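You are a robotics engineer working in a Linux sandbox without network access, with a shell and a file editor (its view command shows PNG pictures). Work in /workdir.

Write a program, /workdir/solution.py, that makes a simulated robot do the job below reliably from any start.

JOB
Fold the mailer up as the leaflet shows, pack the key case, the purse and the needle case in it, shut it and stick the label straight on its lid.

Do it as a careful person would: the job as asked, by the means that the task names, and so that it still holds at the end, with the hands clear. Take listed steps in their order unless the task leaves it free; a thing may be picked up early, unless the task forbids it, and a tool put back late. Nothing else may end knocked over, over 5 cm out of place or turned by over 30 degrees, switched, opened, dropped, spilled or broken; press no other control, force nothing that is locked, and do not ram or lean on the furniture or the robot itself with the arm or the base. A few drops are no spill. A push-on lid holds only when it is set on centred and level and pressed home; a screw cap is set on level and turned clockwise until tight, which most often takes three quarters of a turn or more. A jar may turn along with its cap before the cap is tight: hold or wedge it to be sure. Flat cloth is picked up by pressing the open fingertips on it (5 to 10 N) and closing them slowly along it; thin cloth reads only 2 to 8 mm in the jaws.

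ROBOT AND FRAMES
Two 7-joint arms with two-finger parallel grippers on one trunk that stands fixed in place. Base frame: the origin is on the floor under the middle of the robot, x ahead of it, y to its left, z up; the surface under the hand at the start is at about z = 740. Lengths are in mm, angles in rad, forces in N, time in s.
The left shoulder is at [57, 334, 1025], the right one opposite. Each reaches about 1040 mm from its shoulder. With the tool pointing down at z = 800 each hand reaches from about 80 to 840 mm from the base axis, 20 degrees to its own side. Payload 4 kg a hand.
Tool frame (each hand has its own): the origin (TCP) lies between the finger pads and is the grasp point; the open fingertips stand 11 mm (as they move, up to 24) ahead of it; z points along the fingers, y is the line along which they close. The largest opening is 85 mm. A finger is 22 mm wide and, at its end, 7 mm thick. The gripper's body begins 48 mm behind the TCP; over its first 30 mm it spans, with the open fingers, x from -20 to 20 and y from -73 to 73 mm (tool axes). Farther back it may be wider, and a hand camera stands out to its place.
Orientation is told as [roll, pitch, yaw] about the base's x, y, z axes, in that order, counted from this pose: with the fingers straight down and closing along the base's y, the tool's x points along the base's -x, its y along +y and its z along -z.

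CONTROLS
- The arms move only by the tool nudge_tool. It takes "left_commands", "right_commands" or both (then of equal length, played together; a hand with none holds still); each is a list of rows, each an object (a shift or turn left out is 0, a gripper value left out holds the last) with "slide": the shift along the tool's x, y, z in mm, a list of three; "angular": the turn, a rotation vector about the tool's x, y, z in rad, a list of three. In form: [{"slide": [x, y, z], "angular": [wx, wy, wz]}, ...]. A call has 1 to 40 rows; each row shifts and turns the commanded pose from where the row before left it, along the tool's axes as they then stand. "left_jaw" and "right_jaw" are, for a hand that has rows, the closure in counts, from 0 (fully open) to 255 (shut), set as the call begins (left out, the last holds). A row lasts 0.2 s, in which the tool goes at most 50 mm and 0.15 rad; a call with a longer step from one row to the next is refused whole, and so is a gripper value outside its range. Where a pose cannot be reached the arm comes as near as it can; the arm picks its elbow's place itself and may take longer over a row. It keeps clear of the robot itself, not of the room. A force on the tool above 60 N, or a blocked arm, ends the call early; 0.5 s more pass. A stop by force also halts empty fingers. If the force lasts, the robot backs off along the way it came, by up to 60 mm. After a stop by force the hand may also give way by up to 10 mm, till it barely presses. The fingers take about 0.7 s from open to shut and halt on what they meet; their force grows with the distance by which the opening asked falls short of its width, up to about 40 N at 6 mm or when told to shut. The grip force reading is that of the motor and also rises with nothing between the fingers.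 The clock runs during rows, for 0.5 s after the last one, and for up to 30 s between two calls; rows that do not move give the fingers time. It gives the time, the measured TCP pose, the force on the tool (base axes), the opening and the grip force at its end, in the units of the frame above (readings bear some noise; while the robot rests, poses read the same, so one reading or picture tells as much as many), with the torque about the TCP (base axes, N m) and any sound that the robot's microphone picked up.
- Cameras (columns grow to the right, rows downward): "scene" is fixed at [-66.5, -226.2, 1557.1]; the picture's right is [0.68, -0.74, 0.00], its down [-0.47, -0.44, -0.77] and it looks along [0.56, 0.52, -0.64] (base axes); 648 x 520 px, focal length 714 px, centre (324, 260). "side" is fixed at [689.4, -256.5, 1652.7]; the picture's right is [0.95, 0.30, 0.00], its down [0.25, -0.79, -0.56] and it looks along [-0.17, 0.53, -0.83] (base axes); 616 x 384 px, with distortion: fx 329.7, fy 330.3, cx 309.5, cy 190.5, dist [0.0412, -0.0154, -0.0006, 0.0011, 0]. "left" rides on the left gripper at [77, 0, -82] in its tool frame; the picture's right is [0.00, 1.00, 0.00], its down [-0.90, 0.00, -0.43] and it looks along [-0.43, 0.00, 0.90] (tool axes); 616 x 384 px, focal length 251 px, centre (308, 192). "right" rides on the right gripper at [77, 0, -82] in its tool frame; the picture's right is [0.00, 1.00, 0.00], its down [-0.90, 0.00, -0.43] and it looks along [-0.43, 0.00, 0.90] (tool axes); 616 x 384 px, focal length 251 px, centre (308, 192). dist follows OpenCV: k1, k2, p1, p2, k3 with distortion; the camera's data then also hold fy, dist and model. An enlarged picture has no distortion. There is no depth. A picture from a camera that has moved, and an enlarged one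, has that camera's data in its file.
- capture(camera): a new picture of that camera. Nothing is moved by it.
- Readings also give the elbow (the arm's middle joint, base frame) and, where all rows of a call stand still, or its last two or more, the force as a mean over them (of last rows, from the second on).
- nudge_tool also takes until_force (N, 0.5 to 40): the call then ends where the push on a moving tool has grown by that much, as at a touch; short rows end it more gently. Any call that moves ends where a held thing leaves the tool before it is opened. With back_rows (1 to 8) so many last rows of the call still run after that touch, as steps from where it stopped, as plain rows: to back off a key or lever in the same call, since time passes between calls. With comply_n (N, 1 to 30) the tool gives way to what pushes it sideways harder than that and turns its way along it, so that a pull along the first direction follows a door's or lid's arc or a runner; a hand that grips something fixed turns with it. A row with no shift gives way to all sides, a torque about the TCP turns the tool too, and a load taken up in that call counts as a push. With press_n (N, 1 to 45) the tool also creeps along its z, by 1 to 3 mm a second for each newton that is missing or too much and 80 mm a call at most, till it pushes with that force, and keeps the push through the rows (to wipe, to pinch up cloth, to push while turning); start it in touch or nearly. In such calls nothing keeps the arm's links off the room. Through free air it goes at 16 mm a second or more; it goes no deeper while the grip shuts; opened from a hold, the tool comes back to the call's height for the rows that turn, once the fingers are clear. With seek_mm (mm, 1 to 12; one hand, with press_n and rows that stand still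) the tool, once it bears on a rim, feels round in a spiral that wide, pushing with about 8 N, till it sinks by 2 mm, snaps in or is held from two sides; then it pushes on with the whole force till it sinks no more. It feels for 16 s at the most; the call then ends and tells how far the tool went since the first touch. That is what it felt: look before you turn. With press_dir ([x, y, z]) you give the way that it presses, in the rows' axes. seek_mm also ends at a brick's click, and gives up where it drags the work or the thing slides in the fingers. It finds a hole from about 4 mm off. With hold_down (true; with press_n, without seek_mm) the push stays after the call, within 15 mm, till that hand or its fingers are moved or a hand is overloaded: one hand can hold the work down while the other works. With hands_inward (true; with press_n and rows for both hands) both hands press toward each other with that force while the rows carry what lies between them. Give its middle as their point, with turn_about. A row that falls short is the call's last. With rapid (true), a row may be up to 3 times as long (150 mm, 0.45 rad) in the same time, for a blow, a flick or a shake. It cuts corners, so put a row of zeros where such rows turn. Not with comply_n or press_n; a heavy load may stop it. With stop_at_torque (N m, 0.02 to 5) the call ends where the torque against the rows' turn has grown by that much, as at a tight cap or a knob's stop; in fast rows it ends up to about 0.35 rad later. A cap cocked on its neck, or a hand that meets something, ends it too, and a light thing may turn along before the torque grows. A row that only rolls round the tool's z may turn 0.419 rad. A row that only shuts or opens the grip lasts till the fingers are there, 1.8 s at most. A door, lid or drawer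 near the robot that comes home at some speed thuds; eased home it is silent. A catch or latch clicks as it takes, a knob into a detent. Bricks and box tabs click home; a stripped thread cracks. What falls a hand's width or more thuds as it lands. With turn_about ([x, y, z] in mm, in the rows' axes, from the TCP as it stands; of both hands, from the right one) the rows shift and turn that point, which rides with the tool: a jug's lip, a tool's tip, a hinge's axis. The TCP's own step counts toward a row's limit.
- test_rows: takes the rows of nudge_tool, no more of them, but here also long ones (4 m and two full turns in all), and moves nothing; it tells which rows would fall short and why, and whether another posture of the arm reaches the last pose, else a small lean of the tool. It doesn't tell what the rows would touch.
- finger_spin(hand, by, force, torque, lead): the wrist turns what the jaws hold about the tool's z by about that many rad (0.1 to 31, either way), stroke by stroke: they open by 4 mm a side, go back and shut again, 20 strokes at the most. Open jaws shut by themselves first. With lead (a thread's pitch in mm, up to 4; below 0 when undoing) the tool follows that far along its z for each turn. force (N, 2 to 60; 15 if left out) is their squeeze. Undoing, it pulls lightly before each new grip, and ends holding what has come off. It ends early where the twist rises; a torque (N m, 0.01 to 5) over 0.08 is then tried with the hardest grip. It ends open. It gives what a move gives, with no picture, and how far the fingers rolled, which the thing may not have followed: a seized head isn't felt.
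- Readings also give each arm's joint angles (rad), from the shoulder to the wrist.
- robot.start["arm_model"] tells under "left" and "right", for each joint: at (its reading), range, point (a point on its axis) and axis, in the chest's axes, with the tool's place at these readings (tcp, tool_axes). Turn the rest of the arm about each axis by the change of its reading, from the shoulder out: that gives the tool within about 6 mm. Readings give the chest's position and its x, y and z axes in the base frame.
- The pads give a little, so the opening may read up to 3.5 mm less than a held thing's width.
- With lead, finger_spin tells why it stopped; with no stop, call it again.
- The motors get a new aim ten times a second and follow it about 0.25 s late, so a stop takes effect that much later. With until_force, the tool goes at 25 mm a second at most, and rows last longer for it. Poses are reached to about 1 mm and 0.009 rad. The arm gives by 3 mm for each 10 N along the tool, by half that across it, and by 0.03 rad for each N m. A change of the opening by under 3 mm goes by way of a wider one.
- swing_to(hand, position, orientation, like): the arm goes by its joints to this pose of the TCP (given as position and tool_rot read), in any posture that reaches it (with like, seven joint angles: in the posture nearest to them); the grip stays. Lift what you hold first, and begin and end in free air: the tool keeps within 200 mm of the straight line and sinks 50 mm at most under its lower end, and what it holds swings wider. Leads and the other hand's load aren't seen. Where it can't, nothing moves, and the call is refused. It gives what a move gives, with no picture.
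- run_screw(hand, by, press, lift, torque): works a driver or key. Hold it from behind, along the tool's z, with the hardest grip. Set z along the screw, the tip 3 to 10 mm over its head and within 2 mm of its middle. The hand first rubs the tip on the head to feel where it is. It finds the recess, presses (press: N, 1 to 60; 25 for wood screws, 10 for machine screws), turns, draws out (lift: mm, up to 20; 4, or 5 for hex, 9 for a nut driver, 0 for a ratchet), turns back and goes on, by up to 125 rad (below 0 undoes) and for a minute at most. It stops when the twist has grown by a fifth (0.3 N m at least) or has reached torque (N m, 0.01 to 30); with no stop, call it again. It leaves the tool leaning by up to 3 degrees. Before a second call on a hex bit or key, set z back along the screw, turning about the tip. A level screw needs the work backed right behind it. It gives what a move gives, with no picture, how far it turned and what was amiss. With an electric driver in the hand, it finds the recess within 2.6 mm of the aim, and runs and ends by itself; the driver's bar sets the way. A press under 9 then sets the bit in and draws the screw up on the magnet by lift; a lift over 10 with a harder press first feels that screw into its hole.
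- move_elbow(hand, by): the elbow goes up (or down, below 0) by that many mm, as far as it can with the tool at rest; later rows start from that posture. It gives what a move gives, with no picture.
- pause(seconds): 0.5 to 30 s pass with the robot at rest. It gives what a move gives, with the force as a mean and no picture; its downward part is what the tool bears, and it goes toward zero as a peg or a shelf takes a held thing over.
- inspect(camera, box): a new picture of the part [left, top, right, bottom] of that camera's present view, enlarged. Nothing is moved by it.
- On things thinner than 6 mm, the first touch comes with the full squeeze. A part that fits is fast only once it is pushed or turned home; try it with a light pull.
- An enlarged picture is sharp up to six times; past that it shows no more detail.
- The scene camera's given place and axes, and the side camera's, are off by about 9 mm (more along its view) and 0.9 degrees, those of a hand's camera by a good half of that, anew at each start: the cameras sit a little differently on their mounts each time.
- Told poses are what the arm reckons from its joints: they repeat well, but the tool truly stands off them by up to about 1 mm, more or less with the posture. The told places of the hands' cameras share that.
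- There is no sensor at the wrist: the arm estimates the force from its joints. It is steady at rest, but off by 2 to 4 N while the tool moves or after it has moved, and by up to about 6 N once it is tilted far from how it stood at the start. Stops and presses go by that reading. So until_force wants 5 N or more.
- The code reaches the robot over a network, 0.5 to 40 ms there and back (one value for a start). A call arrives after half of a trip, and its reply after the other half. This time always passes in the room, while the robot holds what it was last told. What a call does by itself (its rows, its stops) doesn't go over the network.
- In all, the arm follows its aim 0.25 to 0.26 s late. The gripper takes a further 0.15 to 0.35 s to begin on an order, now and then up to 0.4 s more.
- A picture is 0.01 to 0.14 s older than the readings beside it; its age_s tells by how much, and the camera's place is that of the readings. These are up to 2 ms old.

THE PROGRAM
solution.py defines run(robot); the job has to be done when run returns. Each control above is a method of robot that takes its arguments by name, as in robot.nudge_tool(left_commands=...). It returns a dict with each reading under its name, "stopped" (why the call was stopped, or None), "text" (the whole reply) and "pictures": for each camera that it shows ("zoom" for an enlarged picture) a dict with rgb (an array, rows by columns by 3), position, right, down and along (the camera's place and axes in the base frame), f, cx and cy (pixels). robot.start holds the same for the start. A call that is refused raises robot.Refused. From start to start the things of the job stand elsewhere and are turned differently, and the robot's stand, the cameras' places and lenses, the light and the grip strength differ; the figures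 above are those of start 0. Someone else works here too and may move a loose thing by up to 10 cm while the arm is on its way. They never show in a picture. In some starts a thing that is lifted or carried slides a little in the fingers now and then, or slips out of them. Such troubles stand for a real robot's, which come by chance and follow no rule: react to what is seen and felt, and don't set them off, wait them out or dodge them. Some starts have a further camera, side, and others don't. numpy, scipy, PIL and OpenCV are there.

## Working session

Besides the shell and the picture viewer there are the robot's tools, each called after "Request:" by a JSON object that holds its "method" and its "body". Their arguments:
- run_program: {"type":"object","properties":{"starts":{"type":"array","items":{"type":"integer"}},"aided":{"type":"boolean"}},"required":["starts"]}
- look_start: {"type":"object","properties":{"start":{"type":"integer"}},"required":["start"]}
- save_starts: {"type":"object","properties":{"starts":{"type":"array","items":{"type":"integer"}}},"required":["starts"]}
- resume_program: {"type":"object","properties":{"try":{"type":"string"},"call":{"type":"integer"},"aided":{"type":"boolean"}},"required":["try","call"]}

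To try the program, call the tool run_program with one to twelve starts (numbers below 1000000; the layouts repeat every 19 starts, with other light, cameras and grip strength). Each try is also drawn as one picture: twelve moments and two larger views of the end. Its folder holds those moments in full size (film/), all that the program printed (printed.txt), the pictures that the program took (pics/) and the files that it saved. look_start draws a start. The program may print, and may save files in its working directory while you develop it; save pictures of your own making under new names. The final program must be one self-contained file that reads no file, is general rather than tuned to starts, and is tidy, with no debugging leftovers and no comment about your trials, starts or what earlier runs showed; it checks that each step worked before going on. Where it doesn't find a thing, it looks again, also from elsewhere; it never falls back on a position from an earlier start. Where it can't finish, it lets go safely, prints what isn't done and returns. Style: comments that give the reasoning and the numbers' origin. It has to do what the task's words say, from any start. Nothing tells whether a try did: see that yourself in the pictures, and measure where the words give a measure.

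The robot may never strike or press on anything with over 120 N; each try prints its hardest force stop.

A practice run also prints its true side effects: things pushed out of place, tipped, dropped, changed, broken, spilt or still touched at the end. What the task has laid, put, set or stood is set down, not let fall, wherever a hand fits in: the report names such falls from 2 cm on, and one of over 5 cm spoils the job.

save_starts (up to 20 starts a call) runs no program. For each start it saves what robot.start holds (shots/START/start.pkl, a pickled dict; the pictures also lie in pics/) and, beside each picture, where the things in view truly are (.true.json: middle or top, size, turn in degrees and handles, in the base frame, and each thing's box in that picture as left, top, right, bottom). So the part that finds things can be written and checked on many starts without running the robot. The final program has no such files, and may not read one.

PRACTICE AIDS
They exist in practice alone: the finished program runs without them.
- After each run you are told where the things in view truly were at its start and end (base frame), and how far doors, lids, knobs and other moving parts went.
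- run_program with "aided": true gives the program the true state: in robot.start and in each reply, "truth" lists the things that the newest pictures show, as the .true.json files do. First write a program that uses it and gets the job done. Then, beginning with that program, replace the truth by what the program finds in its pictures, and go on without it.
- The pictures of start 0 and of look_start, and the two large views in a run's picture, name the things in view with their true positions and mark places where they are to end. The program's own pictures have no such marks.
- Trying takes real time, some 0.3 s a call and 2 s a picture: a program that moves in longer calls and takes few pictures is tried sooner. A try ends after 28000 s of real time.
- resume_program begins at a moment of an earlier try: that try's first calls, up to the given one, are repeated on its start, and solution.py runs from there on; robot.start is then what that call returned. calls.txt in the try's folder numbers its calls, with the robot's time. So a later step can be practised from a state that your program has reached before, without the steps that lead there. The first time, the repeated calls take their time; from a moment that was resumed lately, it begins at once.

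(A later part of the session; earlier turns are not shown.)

```bash
cd /workdir && cat src/c_vision.py; cat tmp/pa.py
```

```text
# ---------------------------------------------------------------------------- seeing

# A hand's camera in tool axes: its place, and its right, down and viewing directions as columns.
CAMERA_AT, CAMERA_AXES = vec(77, 0, -82), np.array([[0, -0.903, -0.43], [1, 0, 0], [0, -0.43, 0.903]])
CELL = 4.0            # maps of the table have cells of this size; rows go with y, columns with x
GRID = np.stack(np.meshgrid(np.arange(120, 1080, CELL), np.arange(-480, 960, CELL)), -1)


def ramp(value, low, high):
    return np.clip((value - low) / (high - low), 0, 1)


def disc(radius):
    return cv2.getStructuringElement(cv2.MORPH_ELLIPSE, (2 * radius + 1,) * 2)


class Camera:
    """What has been learnt about a hand camera: how it sits on its mount, and the table's colour in it."""

    def __init__(self):
        self.mount = np.zeros(6)      # shift in mm and turn in degrees, in its own axes
        self.table = None


class View:
    """A picture. Colours are logarithms less the table's, which cancels the cast and most shading."""

    def __init__(self, picture, camera, opening):
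        self.camera, self.f, self.middle = camera, picture['f'], vec(picture['cx'], picture['cy']) - 0.5
        self.told = vec(*picture['position']), np.array([picture[k] for k in ('right', 'down', 'along')], float).T
        red, green, blue = np.moveaxis(np.log(picture['rgb'].astype(np.float32) + 8), -1, 0)
        # A bright camera clips the card's red; on card, red lies as far above green as green above blue.
        red = np.where(picture['rgb'][..., 0] > 248, np.maximum(red, 2 * green - blue), red)
        colours = np.dstack([np.minimum(np.minimum(red, green), blue), red - blue, green - (red + blue) / 2])
        colours = cv2.GaussianBlur(colours, (0, 0), 0.7)
        self.shown = self.beside_fingers(colours.shape[:2], opening)
        if camera.table is None:
            # Table and card fill most of the work area, and the table is the cooler of the two.
            area = (np.abs(GRID - (600, 300)) < (200, 330)).all(-1) & (self.from_above(self.shown, 0) > 0.99)
            sample = self.from_above(colours, 0)[area]
            camera.table = np.median(sample[sample[:, 1] < np.percentile(sample[:, 1], 45)], 0)
        self.colours = colours - camera.table
        self.light, self.warm, self.green = np.moveaxis(self.colours, -1, 0)

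    def beside_fingers(self, shape, opening):
        """1 where the camera's own fingers and their links are not in the picture."""
        shown, y, z = np.ones(shape, np.uint8), opening / 2, TIP - shortening(opening)
        for s in (-1, 1):
            for half, outline in ((11, [(y, z), (y + 13, z), (y + 13, z - 45), (y, z - 45)]),
                                  (15, [(y, z - 38), (y + 30, z - 42), (66, -62), (66, -80), (0, -80), (0, -52)])):
                corners = np.array([(x, s * a, b) for x in (-half, half) for a, b in outline])
                local = (corners - CAMERA_AT) @ CAMERA_AXES
                pixels = self.pixels(self.told[0] + local @ self.told[1].T)
                cv2.fillConvexPoly(shown, cv2.convexHull(np.int32(pixels)), 0)
        return np.float32(cv2.erode(shown, disc(6 if self.camera.mount.any() else 16)))

    def eye(self):
        return self.told[0] + self.told[1] @ self.camera.mount[:3]

    def pixels(self, points):
        local = (points - self.eye()) @ (self.told[1] @ turn(np.radians(self.camera.mount[3:])))
        return self.middle + self.f * local[..., :2] / np.maximum(local[..., 2:], 1e-3)

    def sample(self, image, pixels):
        return cv2.remap(np.float32(image), np.float32(np.clip(pixels, -1e4, 1e4)), None, cv2.INTER_LINEAR)

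    def from_above(self, image, height, grid=GRID):
        """The image laid out on a level plane so high over the table."""
        return self.sample(image, self.pixels(np.dstack([grid, np.full(grid.shape[:2], TABLE + height)])))

    def across(self, points, across, reach):
        """Colours on short lines across edges, a pixel apart, with the lines' directions in the picture."""
        at = self.pixels(points)
        normal = self.pixels(points + across) - at
        normal /= np.linalg.norm(normal, axis=1, keepdims=True) + 1e-9
        lines = at[:, None] + np.arange(-reach, reach + 1)[:, None] * normal[:, None]
        return self.sample(self.colours, lines), self.sample(self.shown, lines) > 0.99, normal


def is_card(colours):
    # Card is 0.55 warmer than the table; red leather is as warm, but lacks 0.3 of green.
    return ramp(colours[..., 1], 0.18, 0.38) * ramp(colours[..., 2], -0.2, -0.1)


def is_item(name, colours):
    """1 on the red key case, the green purse or the blue needle case: half way from the table's colour to its."""
    warm, green = colours[..., 1], colours[..., 2]
    return {'key case': np.minimum(ramp(-green, 0.06, 0.18), ramp(warm, 0.2, 0.4)),
            'purse': ramp(green, 0.1, 0.22),
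            'needle case': ramp(-warm, 0.16, 0.32)}[name]


def mosaic(views, measure, height, grid=GRID):
    """A measure as a map, and where any view shows it. Steep views count most: they see no side walls."""
    total = count = 0.0
    for view in views:
        eye = view.eye()
        weight = np.cos(np.arctan2(np.linalg.norm(grid - eye[:2], axis=-1), eye[2] - TABLE - height)) ** 8
        total = total + weight * view.from_above(measure(view.colours) * view.shown, height, grid)
        count = count + weight * view.from_above(view.shown, height, grid)
    return total / np.maximum(count, 1e-9), count > 0


def stamp(outlines, yaw, radius, cell=CELL):
    """Outlines, turned by yaw, filled on a square whose middle is their origin."""
    half = int(radius / cell)
    image = np.zeros((2 * half + 1,) * 2, np.uint8)
    for outline in outlines:
        cv2.fillPoly(image, [np.int32((np.array(outline) @ turn_z(yaw)[:2, :2].T / cell + half) * 16)], 1, shift=4)
    return image


def best_match(image, pattern, yaws, height=0.0, grid=GRID):
    """The place where pattern(yaw) fits the map best, and how well."""
    best = -np.inf, None
    for yaw in yaws:
        scores = cv2.filter2D(np.float32(image), -1, np.float32(pattern(yaw)), borderType=cv2.BORDER_CONSTANT)
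        row, column = np.unravel_index(scores.argmax(), scores.shape)
        if scores[row, column] > best[0]:
            best = scores[row, column], Place(*grid[row, column], yaw, TABLE + height)
    return best


def against_ring(inside, width):
    """A pattern that gives the mean inside a shape less the mean on a ring round it."""
    ring = cv2.dilate(inside, disc(width)) - inside
    return inside / inside.sum() - ring / ring.sum()


def strongest(response):
    """For each line, the offset of its strongest response, to a part of a pixel, and that response."""
    reach = response.shape[1] // 2
    rows = np.arange(len(response))
    best = 1 + (response - 0.15 * (np.arange(-reach, reach + 1) / reach) ** 2)[:, 1:-1].argmax(1)
    before, peak, after = (response[rows, best + k] for k in (-1, 0, 1))
    part = np.clip((after - before) / np.maximum(2 * (2 * peak - before - after), 1e-3), -0.5, 0.5)
    return best - reach + part, peak


def settle(numbers, spread, apply, project, match, reaches):
    """Adjusts a model's numbers till its edges lie on those in the pictures (robust least squares).

    apply(numbers) sets the model, project() gives its points' pixels, and match(reach) gives for the
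    points in sight their numbers, their edges' normals, how far off the real edges lie, and weights.
    """
    first, spread = np.array(numbers, float), np.asarray(spread, float)
    numbers = first.copy()
    for reach in reaches:
        apply(numbers)
        index, normal, miss, weight = match(reach)
        base, slopes = project()[index], []
        for step in 0.01 * np.eye(len(numbers)):
            apply(numbers + step)
            slopes.append(dot(project()[index] - base, normal) / 0.01)
        slopes, change = np.array(slopes), np.zeros(len(numbers))
        for scale in np.geomspace(reach / 2, 0.7, 6):
            weighted = slopes * weight / (1 + ((change @ slopes - miss) / scale) ** 2) ** 2
            change = np.linalg.solve(weighted @ slopes.T + np.diag(spread ** -2.0),
                                     weighted @ miss + (first - numbers) / spread ** 2)
        numbers += change
    apply(numbers)


def card_edges(mailer, view, reach):
    """How well an edge of card shows at each offset across each of the mailer's edges in sight."""
    index, shift, across, on_card = mailer.seen_edges(view.eye())
    colours, shown, normal = view.across(mailer.rim()[index] + shift, across, reach + 2)
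    inside, outside = (colours[:, :-4] + colours[:, 1:-3]) / 2, (colours[:, 3:-1] + colours[:, 4:]) / 2
    shown = shown[:, :-4] & shown[:, 4:]
    step = np.where(on_card[:, None], np.abs(inside - outside)[..., 0] / 0.35 * is_card(outside),
                    (inside - outside)[..., 1] / 0.45)
    return index, normal, np.tanh(np.maximum(step, 0)) * is_card(colours[:, :-4]) * shown, colours, shown, on_card


def fit_mailer(mailer, views, loose, cameras=(), reaches=(8, 5, 3, 2)):
    """Fits the mailer to the pictures. `loose` is {'place' or a crease: how far off it may be}."""
    creases = [name for name in loose if name != 'place']

    def apply(numbers):
        mailer.centre[:2], mailer.yaw = numbers[:2], numbers[2]
        mailer.angles.update(zip(creases, numbers[3:]))
        for camera, mount in zip(cameras, numbers[3 + len(creases):].reshape(-1, 6)):
            camera.mount = mount.copy()

    def match(reach):
        parts = []
        for k, view in enumerate(views):
            index, normal, response, _, _, on_card = card_edges(mailer, view, reach + 1)
            miss, strength = strongest(response)
            parts.append((index + k * len(RIM_PANEL), normal, miss, ramp(strength, 0.25, 0.6) * np.where(on_card, 0.3, 1)))
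        return [np.concatenate(part) for part in zip(*parts)]

    place = loose.get('place', 0.01)
    # The mounts are told to be off by about 5 mm and half a degree.
    settle(np.r_[mailer.centre[:2], mailer.yaw, [mailer.angles[name] for name in creases],
                 np.ravel([camera.mount for camera in cameras])],
           [place, place, place / 2] + [loose[name] for name in creases] + [3, 3, 6, 0.4, 0.4, 0.4] * len(cameras),
           apply, lambda: np.vstack([view.pixels(mailer.rim()) for view in views]), match, reaches)


def agreement(mailer, view, reach=2):
    """Each edge that shows where the model has it counts for it; a missing one, or table instead of card, against."""
    index, _, response, colours, shown, on_card = card_edges(mailer, view, reach)
    inside = colours[:, 0]
    missing = is_card(inside) * np.where(on_card, 0.3, 0.5)
    table = (1 - ramp(inside[:, 1], 0.1, 0.25)) * ramp(inside[:, 0], -1.2, -0.8)
    return np.sum((response.max(1) - missing - table) * shown.all(1))


def fit_best(mailer, views, starts, loose):
    """Fits the mailer from the first of the `starts`, mailers like it, and from the three others that agree best."""
    scores = np.array([np.inf] + [sum(agreement(start, view, 4) for view in views) for start in starts[1:]])
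    rims, found = np.array([start.rim()[::10] for start in starts]), []
    for _ in range(4):
        k = scores.argmax()
        scores[np.linalg.norm(rims - rims[k], axis=2).max(1) < 8] = -np.inf      # these would end in the same fit
        fit = starts[k].changed()
        fit_mailer(fit, views, loose, reaches=(8, 5, 3, 2))
        found.append((sum(agreement(fit, view) for view in views), fit))
    vars(mailer).update(vars(max(found, key=lambda pair: pair[0])[1]))


def fit_crease(mailer, views, name, low, high, loose):
    """Finds how far a crease is folded, anywhere from low to high, while the `loose` parts give a little."""
    fit_best(mailer, views, [mailer] + [mailer.changed(**{name: angle}) for angle in np.arange(low, high + 1, 2.0)],
             {**loose, name: 4})
    return mailer.angles[name]


def fit_shifted(mailer, views, loose):
    """Finds the mailer where it may have slid by 21 mm and turned by 12 degrees."""
    steps = sorted(range(-3, 4), key=abs)
    fit_best(mailer, views, [mailer.changed(7 * x, 7 * y, 4 * yaw) for x, y, yaw in itertools.product(steps, repeat=3)], loose)


def find_blank(views):
    """The flat blank, wherever it lies in the views, or None."""
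    card, seen = mosaic(views, is_card, CARD)
    score, place = best_match((card - 0.5) * seen, lambda yaw: against_ring(stamp(BLANK, yaw, 350), 5),
                              range(-180, 180, 3))
    if score < 0.45:
        return None
    mailer = Mailer(*place.centre[:2], place.yaw)
    fit_mailer(mailer, views, {'place': 20})
    return mailer


def find_item(name, views, grid=GRID, level=0.0):
    """Where an item lies, so high over the table, or None: the patch of its colour that has its size."""
    cell = grid[0, 1, 0] - grid[0, 0, 0]
    colour, _ = mosaic(views, lambda colours: is_item(name, colours), level + ITEMS[name][2], grid)
    colour = cv2.morphologyEx(colour, cv2.MORPH_CLOSE, disc(int(6 / cell)))      # bridges stitching and zip
    pattern = lambda yaw: against_ring(stamp([item_outline(name)], yaw, 75, cell), int(np.ceil(9 / cell)))
    score, place = best_match(colour, pattern, range(-90, 90, 10), 0, grid)
    score, place = best_match(colour, pattern, place.yaw + np.arange(-8, 9, 2), 0, grid)
    return place if score > 0.4 else None


def find_label(views, grid=GRID):
    """The label on its feeder, or None: a white square with the dark feeder behind and beside it."""
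    cell = grid[0, 1, 0] - grid[0, 0, 0]
    # Both are colourless; wood and card, over 0.3 warmer than the table, count as neither.
    light, _ = mosaic(views, lambda colours: np.clip(colours[..., 0], -0.5, 0.4) * (1 - ramp(colours[..., 1], 0.2, 0.35)),
                      LABEL_HEIGHT, grid)
    light = cv2.morphologyEx(light, cv2.MORPH_CLOSE, disc(int(5 / cell)))      # wipes out the print

    def pattern(yaw):
        label = stamp([LABEL], yaw, 120, cell)
        whole = stamp([FEEDER, LABEL], yaw, 120, cell)
        feeder, ring = whole - label, cv2.dilate(whole, disc(int(12 / cell))) - whole
        return (against_ring(label, int(12 / cell)) + ring / ring.sum() - feeder / feeder.sum()) / 2
    # The label juts out toward the robot, or no hand could take it.
    _, place = best_match(light, pattern, range(-144, -35, 6), LABEL_HEIGHT, grid)
    return place if fit_label(place, [min(views, key=lambda view: np.linalg.norm(view.eye() - place.centre))]) > 0.4 else None


def fit_label(place, views, loose=10.0, slack=0.01, droop=0.0):
    """Fits the label's outline to the pictures; gives the share of its edge that shows there.

    `loose` is how far off its place may be, `slack` its height; a held one hangs by about `droop` degrees.
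    """
    rim, outward = along_outline(LABEL, 3)
    shape = np.zeros(2)      # its slope, and how much larger white paper looks than it is

    def apply(numbers):
        place.centre, place.yaw, shape[:] = numbers[:3].copy(), numbers[3], numbers[4:]

    def outline():
        return place.point((rim + shape[1] * outward) @ turn([np.radians(shape[0]), 0, 0]))

    def match(reach):
        parts = []
        for k, view in enumerate(views):
            colours, shown, normal = view.across(outline(), place.way(outward), reach + 2)
            # Paper is brighter than all round it. Undoing the logarithm keeps blur from shifting the edge.
            light = np.exp(colours[..., 0])
            step = (light[:, :-2] - light[:, 2:]) / light.max(1, keepdims=True) * shown[:, :-2] * shown[:, 2:]
            miss, strength = strongest(step * 2.5)
            parts.append((np.arange(len(rim)) + k * len(rim), normal, miss, ramp(strength, 0.1, 0.3)))
        return [np.concatenate(part) for part in zip(*parts)]

    settle(np.r_[place.centre, place.yaw, droop, 0], [loose, loose, slack, loose, 0.01 + droop / 6, 1], apply,
           lambda: np.vstack([view.pixels(outline()) for view in views]), match, (10, 6, 3, 2))
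    _, _, miss, weight = match(3)
    return np.mean(weight * (np.abs(miss) < 1.5))


def bare_table(view):
    """1 where the picture shows the bare table: large, smooth patches of its colour."""
    soft = cv2.GaussianBlur(view.colours, (0, 0), 1.0)
    slope = np.hypot(*np.gradient(soft, axis=(0, 1))).max(-1)
    even = (slope < 0.03) & (np.abs(soft[..., 1]) < 0.18) & (np.abs(soft[..., 2]) < 0.07) & (soft[..., 0] > -1)
    even &= soft[..., 0] + view.camera.table[0] < np.log(248 + 8)      # not white paper that dazzles the camera
    count, patches = cv2.connectedComponents(np.uint8(even & (view.shown > 0)), connectivity=4)
    size = np.bincount(patches.ravel(), minlength=count)
    light, warm = (np.bincount(patches.ravel(), part.ravel(), count) / np.maximum(size, 1)
                   for part in (view.light, view.warm))
    good = (size > 1500) & (np.abs(light) < 0.4) & (warm < 0.08)
    good[0] = False
    return cv2.dilate(cv2.morphologyEx(np.uint8(good[patches]), cv2.MORPH_CLOSE, disc(2)), disc(2))


def obstacles(views, mailer, items, label):
    """The cells taken by things that stay where they are, and the x of the table's near edge.

    A cell is free if some camera saw the table, the blank or an item there.
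    """
    votes = np.sum([view.from_above(bare_table(view), 0) for view in views], 0)
    # The floor may pass for the table in one view, but only at the edge do all of them begin to see it.
    share = votes[np.abs(GRID[:, 0, 1] - 300) < 450].mean(0)
    edge = GRID[0, np.argmax(share[4:] - share[:-4]), 0] + 4
    free = votes > 0.5
    loose = covered(mailer, BLANK)
    for name, item in items.items():
        loose |= covered(item, [item_outline(name, 15)])
    free |= cv2.dilate(np.uint8(loose), disc(3)) > 0
    free |= GRID[..., 0] < edge + 16      # the table's edging and the air before it
    blocked = cv2.morphologyEx(np.uint8(~free), cv2.MORPH_OPEN, disc(3)) > 0      # slivers are shadows
    return blocked & ~covered(label, [FEEDER_ROOM]), edge


def covered(place, outlines):
    """The cells of the map under outlines given in a place's frame."""
    cells = np.zeros(GRID.shape[:2], np.uint8)
    for outline in outlines:
        corners = place.point([(u, v, 0) for u, v in outline])[:, :2]
        cv2.fillPoly(cells, [np.int32((corners - GRID[0, 0]) / CELL * 16)], 1, shift=4)
    return cells > 0


def grid_round(point, radius, cell):
    steps = np.arange(-radius, radius, cell)
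    return np.stack(np.meshgrid(point[0] + steps, point[1] + steps), -1)
def card_edges(mailer, view, reach):
    index, shift, across, on_card = mailer.seen_edges(view.eye())
    colours, shown, normal = view.across(mailer.rim()[index] + shift, across, reach + 2)
    inside, outside = (colours[:, :-4] + colours[:, 1:-3]) / 2, (colours[:, 3:-1] + colours[:, 4:]) / 2
    shown = shown[:, :-4] & shown[:, 4:]
    light, warm, _ = np.moveaxis(inside - outside, -1, 0)
    step = np.maximum(warm / 0.45, np.where(on_card[:, None], np.abs(light) / 0.35 * is_card(outside), light / 0.9))
    return index, normal, np.tanh(np.maximum(step, 0)) * is_card(colours[:, :-4]) * shown, colours, shown, on_card
```

```bash
cd /workdir && cat tmp/j1.py; for s in 57 66; do grep -n "== " runs/070_start$s/log.txt | tail -2; done; cat dev/tail.py; cat dev/build.sh
```

```text
import pickle,sys,numpy as np
np.set_printoptions(precision=0,suppress=True,linewidth=220)
t=pickle.load(open(sys.argv[1]+'/trace.pkl','rb')); a,b=int(sys.argv[2]),int(sys.argv[3]); h=sys.argv[4] if len(sys.argv)>4 else 'right'
last=None
for n,name,r,k in t:
    if a<=n<=b:
        q=np.array(r[h+'_joint angles'])
        if last is not None and np.abs(q-last).max()<0.03: continue
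        last=q
        print('#%d t%.1f %s p%s r%s el%s q%s %s'%(n,r['t'],name[:5],np.array(r[h+'_position']),np.degrees(r[h+'_tool_rot']),np.array(r[h+'_elbow']),np.round(q,2).tolist(),(r['stopped'] or '')[:30]))
62:== shut #399 t735 real 1373
69:== label_lid #446 t824 real 1557
59:== shut #421 t760 real 1476
67:== label_lid #469 t847 real 1650


# =========================================================================== development harness
import pickle, time, traceback, base64
np.set_printoptions(precision=1, suppress=True, linewidth=200)
TRUE = {n: 'mailer ' + {'front': 'front wall', 'back': 'back wall', 'flap': 'tuck flap'}.get(n, n.replace('outer', 'outer wall').replace('inner', 'inner wall').replace('top', 'wall top').replace('wing', 'lid wing')) for n in PANELS if n != 'bottom'}
LIM = np.array([3.05, 2.2, 3.05, 2.53, 3.05, 2.03, 3.05])
LOG = open('log.txt', 'w', buffering=1)
def log(*a): print(*a, file=LOG)
short = lambda n: ''.join(w[0] for w in n.split()) if ' ' in n else n


class Spy:
    def __init__(s, robot, n=0):
        s._r, s.start, s.Refused, s.n, s.T, s.new, s.t, s.trace = robot, robot.start, robot.Refused, n, {}, {}, 0, []
        s.take(robot.start)

    def take(s, r):
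        t = r.get('truth') or []
        s.new = {x['name']: x for x in (t['things'] if isinstance(t, dict) else t)}
        s.T.update(s.new)

    def __getattr__(s, name):
        def call(**k):
            s.n += 1
            try: r = getattr(s._r, name)(**k)
            except s.Refused as e:
                log('  #%d REFUSED %s' % (s.n, str(e)[:300])); raise
            if name in ('capture', 'inspect'): s.take(r)
            s.t = r.get('t', s.t)
            if name == 'test_rows' and 'short' in r['text']: log('  #%d test of %d rows: %s' % (s.n, len(k['left_commands']), r['text'][:160]))
            if name == 'swing_to': log('  #%d swing %s %.0f s from %s to %s' % (s.n, k['hand'], r['t'] - s.trace[-1][2]['t'], np.round(s.trace[-1][2][k['hand'] + '_joint angles'], 1).tolist(), np.round(r[k['hand'] + '_joint angles'], 1).tolist()))
            if name != 'capture' and 'left_position' in r:
                s.trace.append((s.n, name, {a: b for a, b in r.items() if a not in ('pictures', 'truth')}, {a: b for a, b in k.items() if 'commands' not in a}))
                for h in HANDS:
                    q = np.array(r[h + '_joint angles'])
                    if (h + '_commands' in k) and ((LIM - np.abs(q)).min() < 0.02 or q[3] < 0.05): log('  #%d limit %s %s' % (s.n, h, np.round(q, 2).tolist()))
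                if r['stopped'] and 'as much as was asked' not in r['stopped']: log('  #%d STOP %s' % (s.n, r['stopped'][:110]))
                for l in r['text'].split('\n'):
                    if 'short by' in l or re.search('click|thud|crack|sound', l): log('  #%d %s' % (s.n, l[:200]))
            return r
        return call


def true_mailer(T):
    P, Q = [], []
    for n, (par, pt, way, _) in PANELS.items():
        if par == 'bottom' and TRUE[n] in T: P.append(pt); Q.append(T[TRUE[n]]['pivot'][:2])
    if 'mailer' in T: P.append((0, 0)); Q.append(T['mailer']['centre'][:2])
    if len(P) < 2: return None
    P, Q = np.array(P, float), np.array(Q); p, q = P - P.mean(0), Q - Q.mean(0)
    a = np.degrees(np.arctan2((p[:, 0] * q[:, 1] - p[:, 1] * q[:, 0]).sum(), (p * q).sum()))
    if 'mailer' in T and len(P) < 4: a = T['mailer']['yaw']
    m = Mailer(*(Q.mean(0) - turn_z(a)[:2, :2] @ P.mean(0)), a)
    m.angles = {n: T[k]['now'] for n, k in TRUE.items() if k in T}
    return m


class Dev(Job):
    FALLBACK = False

    def __init__(s, robot):
        super().__init__(robot); s.spy = robot; s.records = []; s.tag = ''

    def view(s, hand):
        v = s.last = super().view(hand); m = s.mailer
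        s.records.append(dict(n=s.spy.n, hand=hand, tag=s.tag, w=s.arms.width(hand), mount=v.camera.mount.copy(), table=v.camera.table, truth=s.spy.new,
                              belief=m and (*m.centre[:2], m.yaw, dict(m.angles)), poses={h: s.arms.pose(h) for h in HANDS}, widths={h: s.arms.width(h) for h in HANDS}))
        return v

    def report(s, what, names=(), fallback=True):
        m, t = s.mailer, true_mailer(s.spy.new)
        s.records[-1].update(what=what, after=(*m.centre[:2], m.yaw, dict(m.angles)))
        if t is None:
            return log('#%d t%.0f %s %s' % (s.spy.n, s.spy.t, s.tag, what[0]), m.centre[:2], '%.1f' % m.yaw, *['%s=%.0f' % (short(n), m.angles[n]) for n in names])
        d = t.local(m.centre)[:2]; dy = wrap(m.yaw - t.yaw)
        off = {n: m.angles[n] - a for n, a in t.angles.items()}
        bad = np.hypot(*d) > 5 or abs(dy) > 2 or any(abs(off.get(n, 0)) > 8 for n in names)
        log('#%d t%.0f %s %s at %s %.0f err %s %.1f' % (s.spy.n, s.spy.t, s.tag, what[0], t.centre[:2].round().astype(int), t.yaw, d, dy),
            *['%s=%.0f(%.0f)' % (short(n), m.angles[n], t.angles.get(n, np.nan)) for n in names], '|',
            *['%s %.0f(%.0f)' % (short(n), m.angles[n], t.angles[n]) for n, o in off.items() if abs(o) > 6 and n not in names],
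            *(['tilt', s.spy.new['mailer']['tilt']] if s.spy.new.get('mailer', {}).get('tilt') else []), 'q%.2f' % (agreement(m, s.last) / max(1, card_edges(m, s.last, 2)[4].all(1).sum())), '<<< BAD' if bad else '')
        if bad and s.FALLBACK and fallback:
            m.centre, m.yaw = t.centre, t.yaw; m.angles.update(t.angles)

    def look(s, *a, **k):
        super().look(*a, **k); s.report(('look', a, k), [n for n in k if n in PANELS])

    def measure(s, hand, name, *a, **k):
        super().measure(hand, name, *a, **k); s.report(('measure', (hand, name, *a), k), [name] + [n for n in k if n in PANELS]); return s.mailer.angles[name]

    def find_blank_again(s):
        super().find_blank_again(); s.report(('blank',))

    def things(s, what, names):
        for n in names:
            p, t = s.label if n == 'label' else s.items[n], s.spy.new.get(n)
            if t: log('#%d t%.0f %s %s true %s %s tilt %s err %s %.0f' % (s.spy.n, s.spy.t, what, n, t['centre'], t['yaw'], t['tilt'], p.centre[:2] - t['centre'][:2], wrap(p.yaw - t['yaw'], 180)))

    def survey(s):
        super().survey(); s.spy.new = s.spy.T; s.report(('survey',)); s.things('survey', [*ITEMS, 'label'])
        log('edge', s.room.edge, 'mounts', *[c.mount for c in s.cameras.values()])

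    def drag(s, path):
        log('drag to', path[-1].centre[:2], '%.0f' % path[-1].yaw, 'B', s.packing.centre[:2], s.packing.yaw, 'C', s.shutting.centre[:2]); super().drag(path)

    def pick(s, name, leans):
        r = super().pick(name, leans); s.things('picked lean %s spin %.0f w%.1f' % (r, s.arms.aim['left'][5], s.arms.width('left')), [name]); return r

    def find_label_again(s):
        super().find_label_again(); s.things('again', ['label'])

    def pack(s, name, *a):
        def spy_find(n, v, g=GRID, level=0.0, f=find_item):
            p = f(n, v, g, level); t = s.spy.new.get(n)
            if level: log('  held', n, p and (s.mailer.local(p.centre)[:2], wrap(p.yaw - s.mailer.yaw, 180)), 'true', t and s.mailer.local(vec(*t['centre'])))
            return p
        real = find_item; globals()['find_item'] = spy_find
        try: super().pack(name, *a)
        finally: globals()['find_item'] = real
        s.report(('look', ('left',), {'back': 2}), ['back']); t = s.spy.new.get(name)
        if t: log('packed', name, s.mailer.local(vec(*t['centre'])), 'yaw', wrap(t['yaw'] - s.mailer.yaw, 180), 'tilt', t['tilt'])

    def held_label(s, e):
        p = super().held_label(e); t = s.spy.new.get('label')
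        if t: log('held label: seen', e.local(p.centre), '%.1f' % wrap(p.yaw - e.yaw), 'true', e.local(vec(*t['centre'])), '%.1f' % wrap(t['yaw'] - e.yaw), 'tilt', t['tilt'])
        return p

    def calibrate(s):
        was = [c.mount.copy() for c in s.cameras.values()]; super().calibrate(); s.report(('calibrate',))
        log('mount change', *[np.round(c.mount - w, 2).tolist() for c, w in zip(s.cameras.values(), was)])

    def stick(s, *a):
        s.things('peeled', ['label']); log('askew', a)
        try: super().stick(*a)
        finally:
            t, m = s.spy.new.get('label'), true_mailer(s.spy.new)
            if t and m: log('label on lid', m.local(vec(*t['centre'])), 'yaw %.1f' % wrap(t['yaw'] - m.yaw), 'tilt', t['tilt'], t['foot_top_z'])

    def state(s):
        d = {k: v for k, v in vars(s).items() if k not in ('arms', 'spy', 'records', 'last')}
        flat = lambda o: ('@', type(o).__name__, {k: flat(v) for k, v in vars(o).items()}) if type(o).__name__ in ('Camera', 'Mailer', 'Place', 'Room') else {k: flat(v) for k, v in o.items()} if isinstance(o, dict) else o
        return dict(job=flat(d), aim=s.arms.aim, n=s.spy.n)

    def restore(s, state):
        def build(o):
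            if isinstance(o, tuple) and len(o) == 3 and isinstance(o[0], str) and o[0] == '@':
                x = object.__new__(globals()[o[1]]); vars(x).update({k: build(v) for k, v in o[2].items()}); return x
            return {k: build(v) for k, v in o.items()} if isinstance(o, dict) else o
        vars(s).update(build(state['job'])); s.arms.aim = state['aim']; s.spy.n = state['n']


def _tagged(name):
    def f(s, *a, **k):
        was, s.tag = s.tag, name + ''.join('_' + x for x in a if isinstance(x, str)).replace(' ', '_')
        try: return getattr(Job, name)(s, *a, **k)
        finally: s.tag = was
    return f
for _n in ('ear', 'side_wall', 'raise_lid', 'peel'): setattr(Dev, _n, _tagged(_n))


def dev_run(robot, until=None, state=None, first=None, extra=None, cls=None):
    import zlib
    spy = Spy(robot); job = (cls or Dev)(spy); t0 = time.time()
    steps = job.steps(); names = [f.__name__ for _, f in steps]
    if state: job.restore(pickle.loads(zlib.decompress(base64.b64decode(state))))
    try:
        for (_, step), name in list(zip(steps, names))[names.index(first) if first else 0:]:
            if name == until: break
            job.tag = name
            open('state_%s.txt' % name, 'wb').write(base64.b64encode(zlib.compress(pickle.dumps(job.state()))))
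            log('== %s #%d t%.0f real %.0f' % (name, spy.n, spy.t, time.time() - t0))
            step()
        if extra: extra(job)
        print('OK t%.0f real %.0f' % (spy.t, time.time() - t0)); log('OK t%.0f real %.0f' % (spy.t, time.time() - t0))
    except (Failed, robot.Refused) as e:
        print('FAILED in', job.tag, e); log('FAILED #%d t%.0f' % (spy.n, spy.t), job.tag, e, [l.split(', in ')[1].split()[0] + ':' + re.search(r'line (\d+)', l)[1] for l in traceback.format_tb(e.__traceback__) if ', in ' in l][1:])
        for c in ('scene', *HANDS): spy.capture(camera=c)
        log({short(n): spy.T[k]['now'] for n, k in TRUE.items() if k in spy.T})
        job.withdraw()
    except Exception:
        log(traceback.format_exc()); print(traceback.format_exc()[-400:])
    finally:
        pickle.dump(job.records, open('records.pkl', 'wb')); pickle.dump(spy.trace, open('trace.pkl', 'wb'))
#!/bin/bash
# build.sh final | build.sh 'dev_run arguments' [state file]   (extra code on tmp/extra.py if EXTRA=1)
cd /workdir
if [ "$1" = final ]; then cat src/*.py > solution.py; else
cat src/*.py dev/tail.py > solution.py
[ -n "$EXTRA" ] && cat tmp/extra.py >> solution.py
if [ -n "$2" ]; then echo "STATE='$(cat $2)'" >> solution.py; else echo "STATE=None" >> solution.py; fi
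printf "\ndef run(robot):\n    dev_run(robot, state=STATE, $1)\n" >> solution.py; fi
python -m py_compile solution.py && wc -l solution.py
```

```bash
cd /workdir && cat src/e_plan.py; cat dev/ed.py; cat dev/replay.py
```

```text
# ---------------------------------------------------------------------------- planning

def filling(*outlines):
    """Points 8 mm apart that fill the outlines."""
    cells = stamp(outlines, 0, 480, 8)
    v, u = (np.array(np.nonzero(cells)) - len(cells) // 2) * 8.0
    return np.c_[u, v, 0 * u]


# What the hands sweep round the mailer while they fold it, worked out from the poses below and the
# gripper's shape: LOW is under 30 mm (the items' height), MID under 85 (the feeder's), HIGH under 130.
FLAT = filling(*BLANK, rectangle(-215, 215, -90, 90))      # with the fingers that steer it
LOW = filling(*BLANK, rectangle(-255, 255, -120, 118), rectangle(0, 328, -24, 24), rectangle(-22, 22, 0, 352))
MID = filling(rectangle(-320, 298, -200, 120), [(130, 120), (275, 120), (235, 192), (130, 192)],
              rectangle(0, 382, -24, 24), rectangle(-70, 82, 0, 358))
HIGH = filling(rectangle(-360, 402, -60, 100), rectangle(0, 322, -210, 212), rectangle(-22, 22, 0, 422))
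# The same for the left wall, and for the folded box with a finger on its right wall.
LEFT_WALL = filling(rectangle(-328, 0, -24, 24), rectangle(-255, 0, -70, 70), rectangle(-170, 105, -130, 110))
BOX = filling(rectangle(-105, 115, -68, 68))


CAGE_TIPS = np.array([[in_corner(cage[hand], 0, 2, 0)[:3] for hand in HANDS] for cage in CAGES])
# The left hand's poses that come nearest to its reach: at the front wall, the flap and the back wall.
FAR_AND_NEAR = [(-25, -143, 0, 0, 0, 90), (0, 337, 53, 0, -5, 90), (30, 176, 40, 0, 26, 90)]


def distances(cells):
    """For each cell of the map, the mm to the nearest of the given ones; below 0 inside them."""
    cells = np.uint8(cells)
    return CELL * (cv2.distanceTransform(1 - cells, cv2.DIST_L2, 5) - cv2.distanceTransform(cells, cv2.DIST_L2, 5))


def gap(field, place, points):
    """The least value of a map under points given in a place's frame."""
    cells = np.int32((place.point(points)[:, :2] - GRID[0, 0]) / CELL + 0.5)
    return field[np.clip(cells[:, 1], 0, len(field) - 1), np.clip(cells[:, 0], 0, field.shape[1] - 1)].min()


def crowding(field, place, points, margin=15):
    """A cost that is 0 with the margin kept, and 1 with 8 mm of it lost."""
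    return excess(margin, gap(field, place, points), 8)


def item_fields(items):
    return {name: distances(covered(item, [item_outline(name)])) for name, item in items.items()}


class Room:
    """Chooses places and paths on the table that keep clear of what has to stay where it is."""

    def __init__(self, blocked, edge, label):
        self.edge, self.blocked = edge, blocked
        self.feeder = distances(covered(label, [FEEDER, LABEL]))
        self.others = distances(blocked)
        self.solid = np.minimum(self.feeder, self.others)

    def places(self, items):
        """Where to fold the mailer, where to pack it and where to shut it.

        The ranges are those in which the arms reach every pose. The heights of the other things
        are not known, so the higher a hand passes over one, the less that counts.
        """
        fields = item_fields(items).values()
        nearest = np.clip(self.edge + 55, 435, 470)      # the bottom has to lie on the table

        def cost(place):
            x, y, _ = place.centre
            return (((x - 455) / 18) ** 2 + ((y - 275) / 45) ** 2 + ((place.yaw + 92) / 8) ** 2
                    + strain('left', *map(place.out, FAR_AND_NEAR))
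                    + 2 * crowding(self.solid, place, LOW) + crowding(self.feeder, place, MID, 8)
                    + 0.1 * crowding(self.others, place, MID, 8) + 0.04 * crowding(self.others, place, HIGH, 8)
                    + 0.7 * sum(gap(field, place, LOW) < 20 for field in fields))
        folding = min((Place(x, y, yaw) for x in np.arange(nearest, max(466, nearest + 1), 6)
                       for y in range(225, 351, 6) for yaw in range(-106, -89, 4)), key=cost)
        wing = wing_pose('right', 84, -6, 96)
        packing = min((Place(x, y, yaw) for x in range(480, 521, 5) for y in range(200, 291, 5) for yaw in (-102, -98, -94, -90)),
                      key=lambda place: (np.sum((place.centre[:2] - (510, 235)) ** 2) / 30 ** 2 + ((place.yaw + 93) / 8) ** 2
                                         + strain('right', place.out(wing)) + crowding(self.solid, place, LEFT_WALL)
                                         + crowding(self.others, place, HIGH[HIGH[:, 0] < 0])))
        # To lower the lid the hands lean toward the robot, which the elbows allow only 600 mm out.
        shutting = min((Place(600, y, packing.yaw) for y in range(200, 321, 5)),
                       key=lambda place: ((place.centre[1] - 235) / 40) ** 2 + crowding(self.solid, place, BOX, 25))
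        return folding, packing, shutting

    def cage_costs(self, place):
        """For each cage, how badly it suits there: the fingers have to be on the table and within reach,
        and the hands more beside than behind each other, or the arms would meet."""
        tips = place.point(CAGE_TIPS)
        between = tips[:, 0] - tips[:, 1]
        stretches = np.linalg.norm(tips + vec(0, 0, WRIST + 50) - [SHOULDER[hand] for hand in HANDS], axis=-1)
        return ((stretch_cost(stretches) + excess(self.edge + 15, tips[..., 0], 8)).sum(1)
                + excess(0.6, between[:, 1] / np.linalg.norm(between, axis=1), 0.05))

    def drag_path(self, start, goal, items):
        """Places for the blank from start to goal: the cheapest chain of steps to either side of the straight way."""
        fields = item_fields(items).values()
        angle = wrap(goal.yaw - start.yaw)
        count = 2 + int(max(abs(angle) / 5, np.linalg.norm(goal.centre - start.centre) / 20))
        asides = np.array([(x, y) for x in range(-96, 97, 16) for y in range(-96, 97, 16)])
        swerve = np.sum((asides[:, None] - asides) ** 2, -1) / 30 ** 2

        def cost(place):
            return (crowding(self.solid, place, FLAT[::3], 20) + excess(max(self.edge + 55, 340), place.centre[0], 8)
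                    + 0.2 * sum(gap(field, place, FLAT[::3]) < 20 for field in fields))
        middle = len(asides) // 2
        totals, paths = np.where(asides.any(1), np.inf, 0), [[]] * len(asides)
        before = self.cage_costs(start)[None]
        for part in np.arange(1, count + 1) / count:
            centre = start.centre + part * (goal.centre - start.centre)
            places = [Place(*centre[:2] + aside, start.yaw + part * angle) for aside in asides]
            cages = np.array([self.cage_costs(place) for place in places])      # one has to serve for a whole step
            onward = totals + swerve + np.maximum(cages[:, None], before).min(-1)
            paths = [paths[k] + [place] for k, place in zip(onward.argmin(1), places)]
            totals, before = onward.min(1) + [cost(place) for place in places], cages
        return paths[middle]

    def swept(self, sweeps):
        """The map of distances from sweeps, (place, points) each."""
        swept = np.zeros(self.blocked.shape, bool)
        for place, points in sweeps:
            cells = np.int32((place.point(points)[:, :2] - GRID[0, 0]) / CELL + 0.5)
            swept[tuple(np.clip(cells[:, ::-1], 0, np.array(swept.shape) - 1).T)] = True
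        return distances(swept)

    def spot_for(self, name, items, swept):
        """A near place for an item that is clear of the sweeps and from which it is easy to take."""
        body = filling(item_outline(name))
        others = np.min([field for other, field in item_fields(items).items() if other != name], 0)
        # Beside it the open fingers need 25 mm, and the hand above them 70 from anything tall.
        return min((Place(x, y, 90) for x in np.arange(max(self.edge + 60, 380), 720, 15) for y in range(500, 780, 15)),
                   key=lambda spot: (np.sum((spot.centre - items[name].centre) ** 2) / 150 ** 2
                                     + crowding(swept, spot, body, 35) + crowding(others, spot, body, 40)
                                     + crowding(self.solid, spot, body, 70)
                                     + strain('left', *(raised(astride(spot.centre, 90, lean), 60) for lean in (0, 25)))))

    def label_heading(self, label, mailer):
        """The angle to the label's side from which the right hand has the most room to take it."""
        box = distances(covered(mailer, [rectangle(-100, 100, -65, 65)]))
        fingers, arm = filling(rectangle(-25, 25, -150, 0)), filling(rectangle(-45, 45, -280, -150))

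        def cost(askew):
            hand = Place(*label.point((-32, -33, 0))[:2], label.yaw + askew)
            # It comes most easily 15 degrees from the right, and at the lid its wrist must stay within reach.
            wrist = np.hypot(*(Place(*mailer.point((-12, -33, 0))[:2], mailer.yaw + askew).point((0, -290, 0))[:2]
                                 - SHOULDER['right'][:2]))
            return (((hand.yaw + 75) / 40) ** 2 + ((askew + mailer.yaw + 75) / 25) ** 2 + max(0, wrist - 675)
                    + crowding(np.minimum(box, self.others), hand, fingers) + 0.1 * crowding(self.others, hand, arm))
        return min(range(-20, 41, 5), key=cost)
"usage: from ed import *; use(file); rep(a,b)"
_f=[None]
def use(f): _f[0]=f if f.startswith('/') else '/workdir/'+f
def rep(a,b):
    s=open(_f[0]).read(); assert s.count(a)==1,(s.count(a),a); open(_f[0],'w').write(s.replace(a,b))
def between(a,b,new):
    "replaces from the start of a up to (not including) b"
    s=open(_f[0]).read(); assert s.count(a)==1,(s.count(a),a); i=s.index(a); j=s.index(b,i+len(a)) if b else len(s); open(_f[0],'w').write(s[:i]+new+s[j:])
"Replays all looks of runs offline with the present vision code: replay.py [-v] [-k regex] [-p patchfile] runs..."
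exec(open('/workdir/dev/rec.py').read())
from multiprocessing import Pool
cv2.setNumThreads(1)
A=sys.argv[1:]; V='-v' in A; K=A[A.index('-k')+1] if '-k' in A else ''
if '-p' in A: exec(open(A[A.index('-p')+1]).read())
def calibrated(R):
    cams={h:Camera() for h in HANDS}; vs=[rview(r,cams[r['hand']]) for r in R[:4]]
    m=find_blank(vs); fit_mailer(m,vs,{'place':20},list(cams.values()))
    k=[i for i,r in enumerate(R) if r.get('what')==('calibrate',)]
    if k:
        rs=R[k[0]-3:k[0]+1]; fit_mailer(believed(rs[0]),[rview(r,cams[r['hand']]) for r in rs],{'place':5},list(cams.values()))
    return cams
def replay(rs,cams):
    r=rs[-1]; w=r['what']; v=[rview(x,cams[x['hand']]) for x in rs]; m=believed(r); T={}
    for x in rs: T.update(x['truth'])
    t=true_mailer(T)
    if w[0]=='look':
        k=dict(w[2]); p=k.pop('place',2.); fit_shifted(m,v,{'place':p,**k}); names=list(k); key=r['tag']+' look'+str(len(rs))
    else:
        k=dict(w[2]); p=k.pop('place',.5); fit_crease(m,v,*w[1][1:4],{'place':p,**k}); names=[w[1][1]]+list(k); key=r['tag']+' '+w[1][1]
    return key,m,t,names,v
def one(run):
    R=records(run); cams=calibrated(R); out=[]
    for i,r in enumerate(R):
        if r.get('what',('',))[0] not in('look','measure') or not re.search(K,r['tag']+' '+str(r['what'][:2])): continue
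        key,m,t,names,v=replay(R[i-(r['what'][1][0]=='both'):i+1],cams)
        if t is None or m is None: continue
        out.append((key,run[5:].replace('_start','/'),r['n'],t.local(m.centre)[:2],wrap(m.yaw-t.yaw),{n:(m.angles[n],t.angles[n]) for n in names if n in t.angles}))
    return out
if __name__=='__main__':
    with Pool(2) as p: O=sum(p.map(one,[a for a in A if a.startswith('runs/')]),[])
    G={}
    for o in O: G.setdefault(o[0],[]).append(o)
    for k,L in G.items():
        d=np.array([np.r_[o[3],o[4]] for o in L]); names=dict.fromkeys(n for o in L for n in o[5])
        E={n:np.array([o[5][n][0]-o[5][n][1] for o in L if n in o[5]]) for n in names}
        print('%-34s n%-3d mean %s sd %s max %s'%(k,len(L),d.mean(0),d.std(0),np.abs(d).max(0)),*['%s %.0f..%.0f'%(''.join(w[0] for w in n.split()) if ' ' in n else n,e.min(),e.max()) for n,e in E.items()])
        for o in L:
            if V and (np.hypot(*o[3])>3.5 or any(abs(a-b)>7 for a,b in o[5].values())): print('      ',o[1],'#%d'%o[2],o[3],*['%.0f(%.0f)'%ab for ab in o[5].values()])
```

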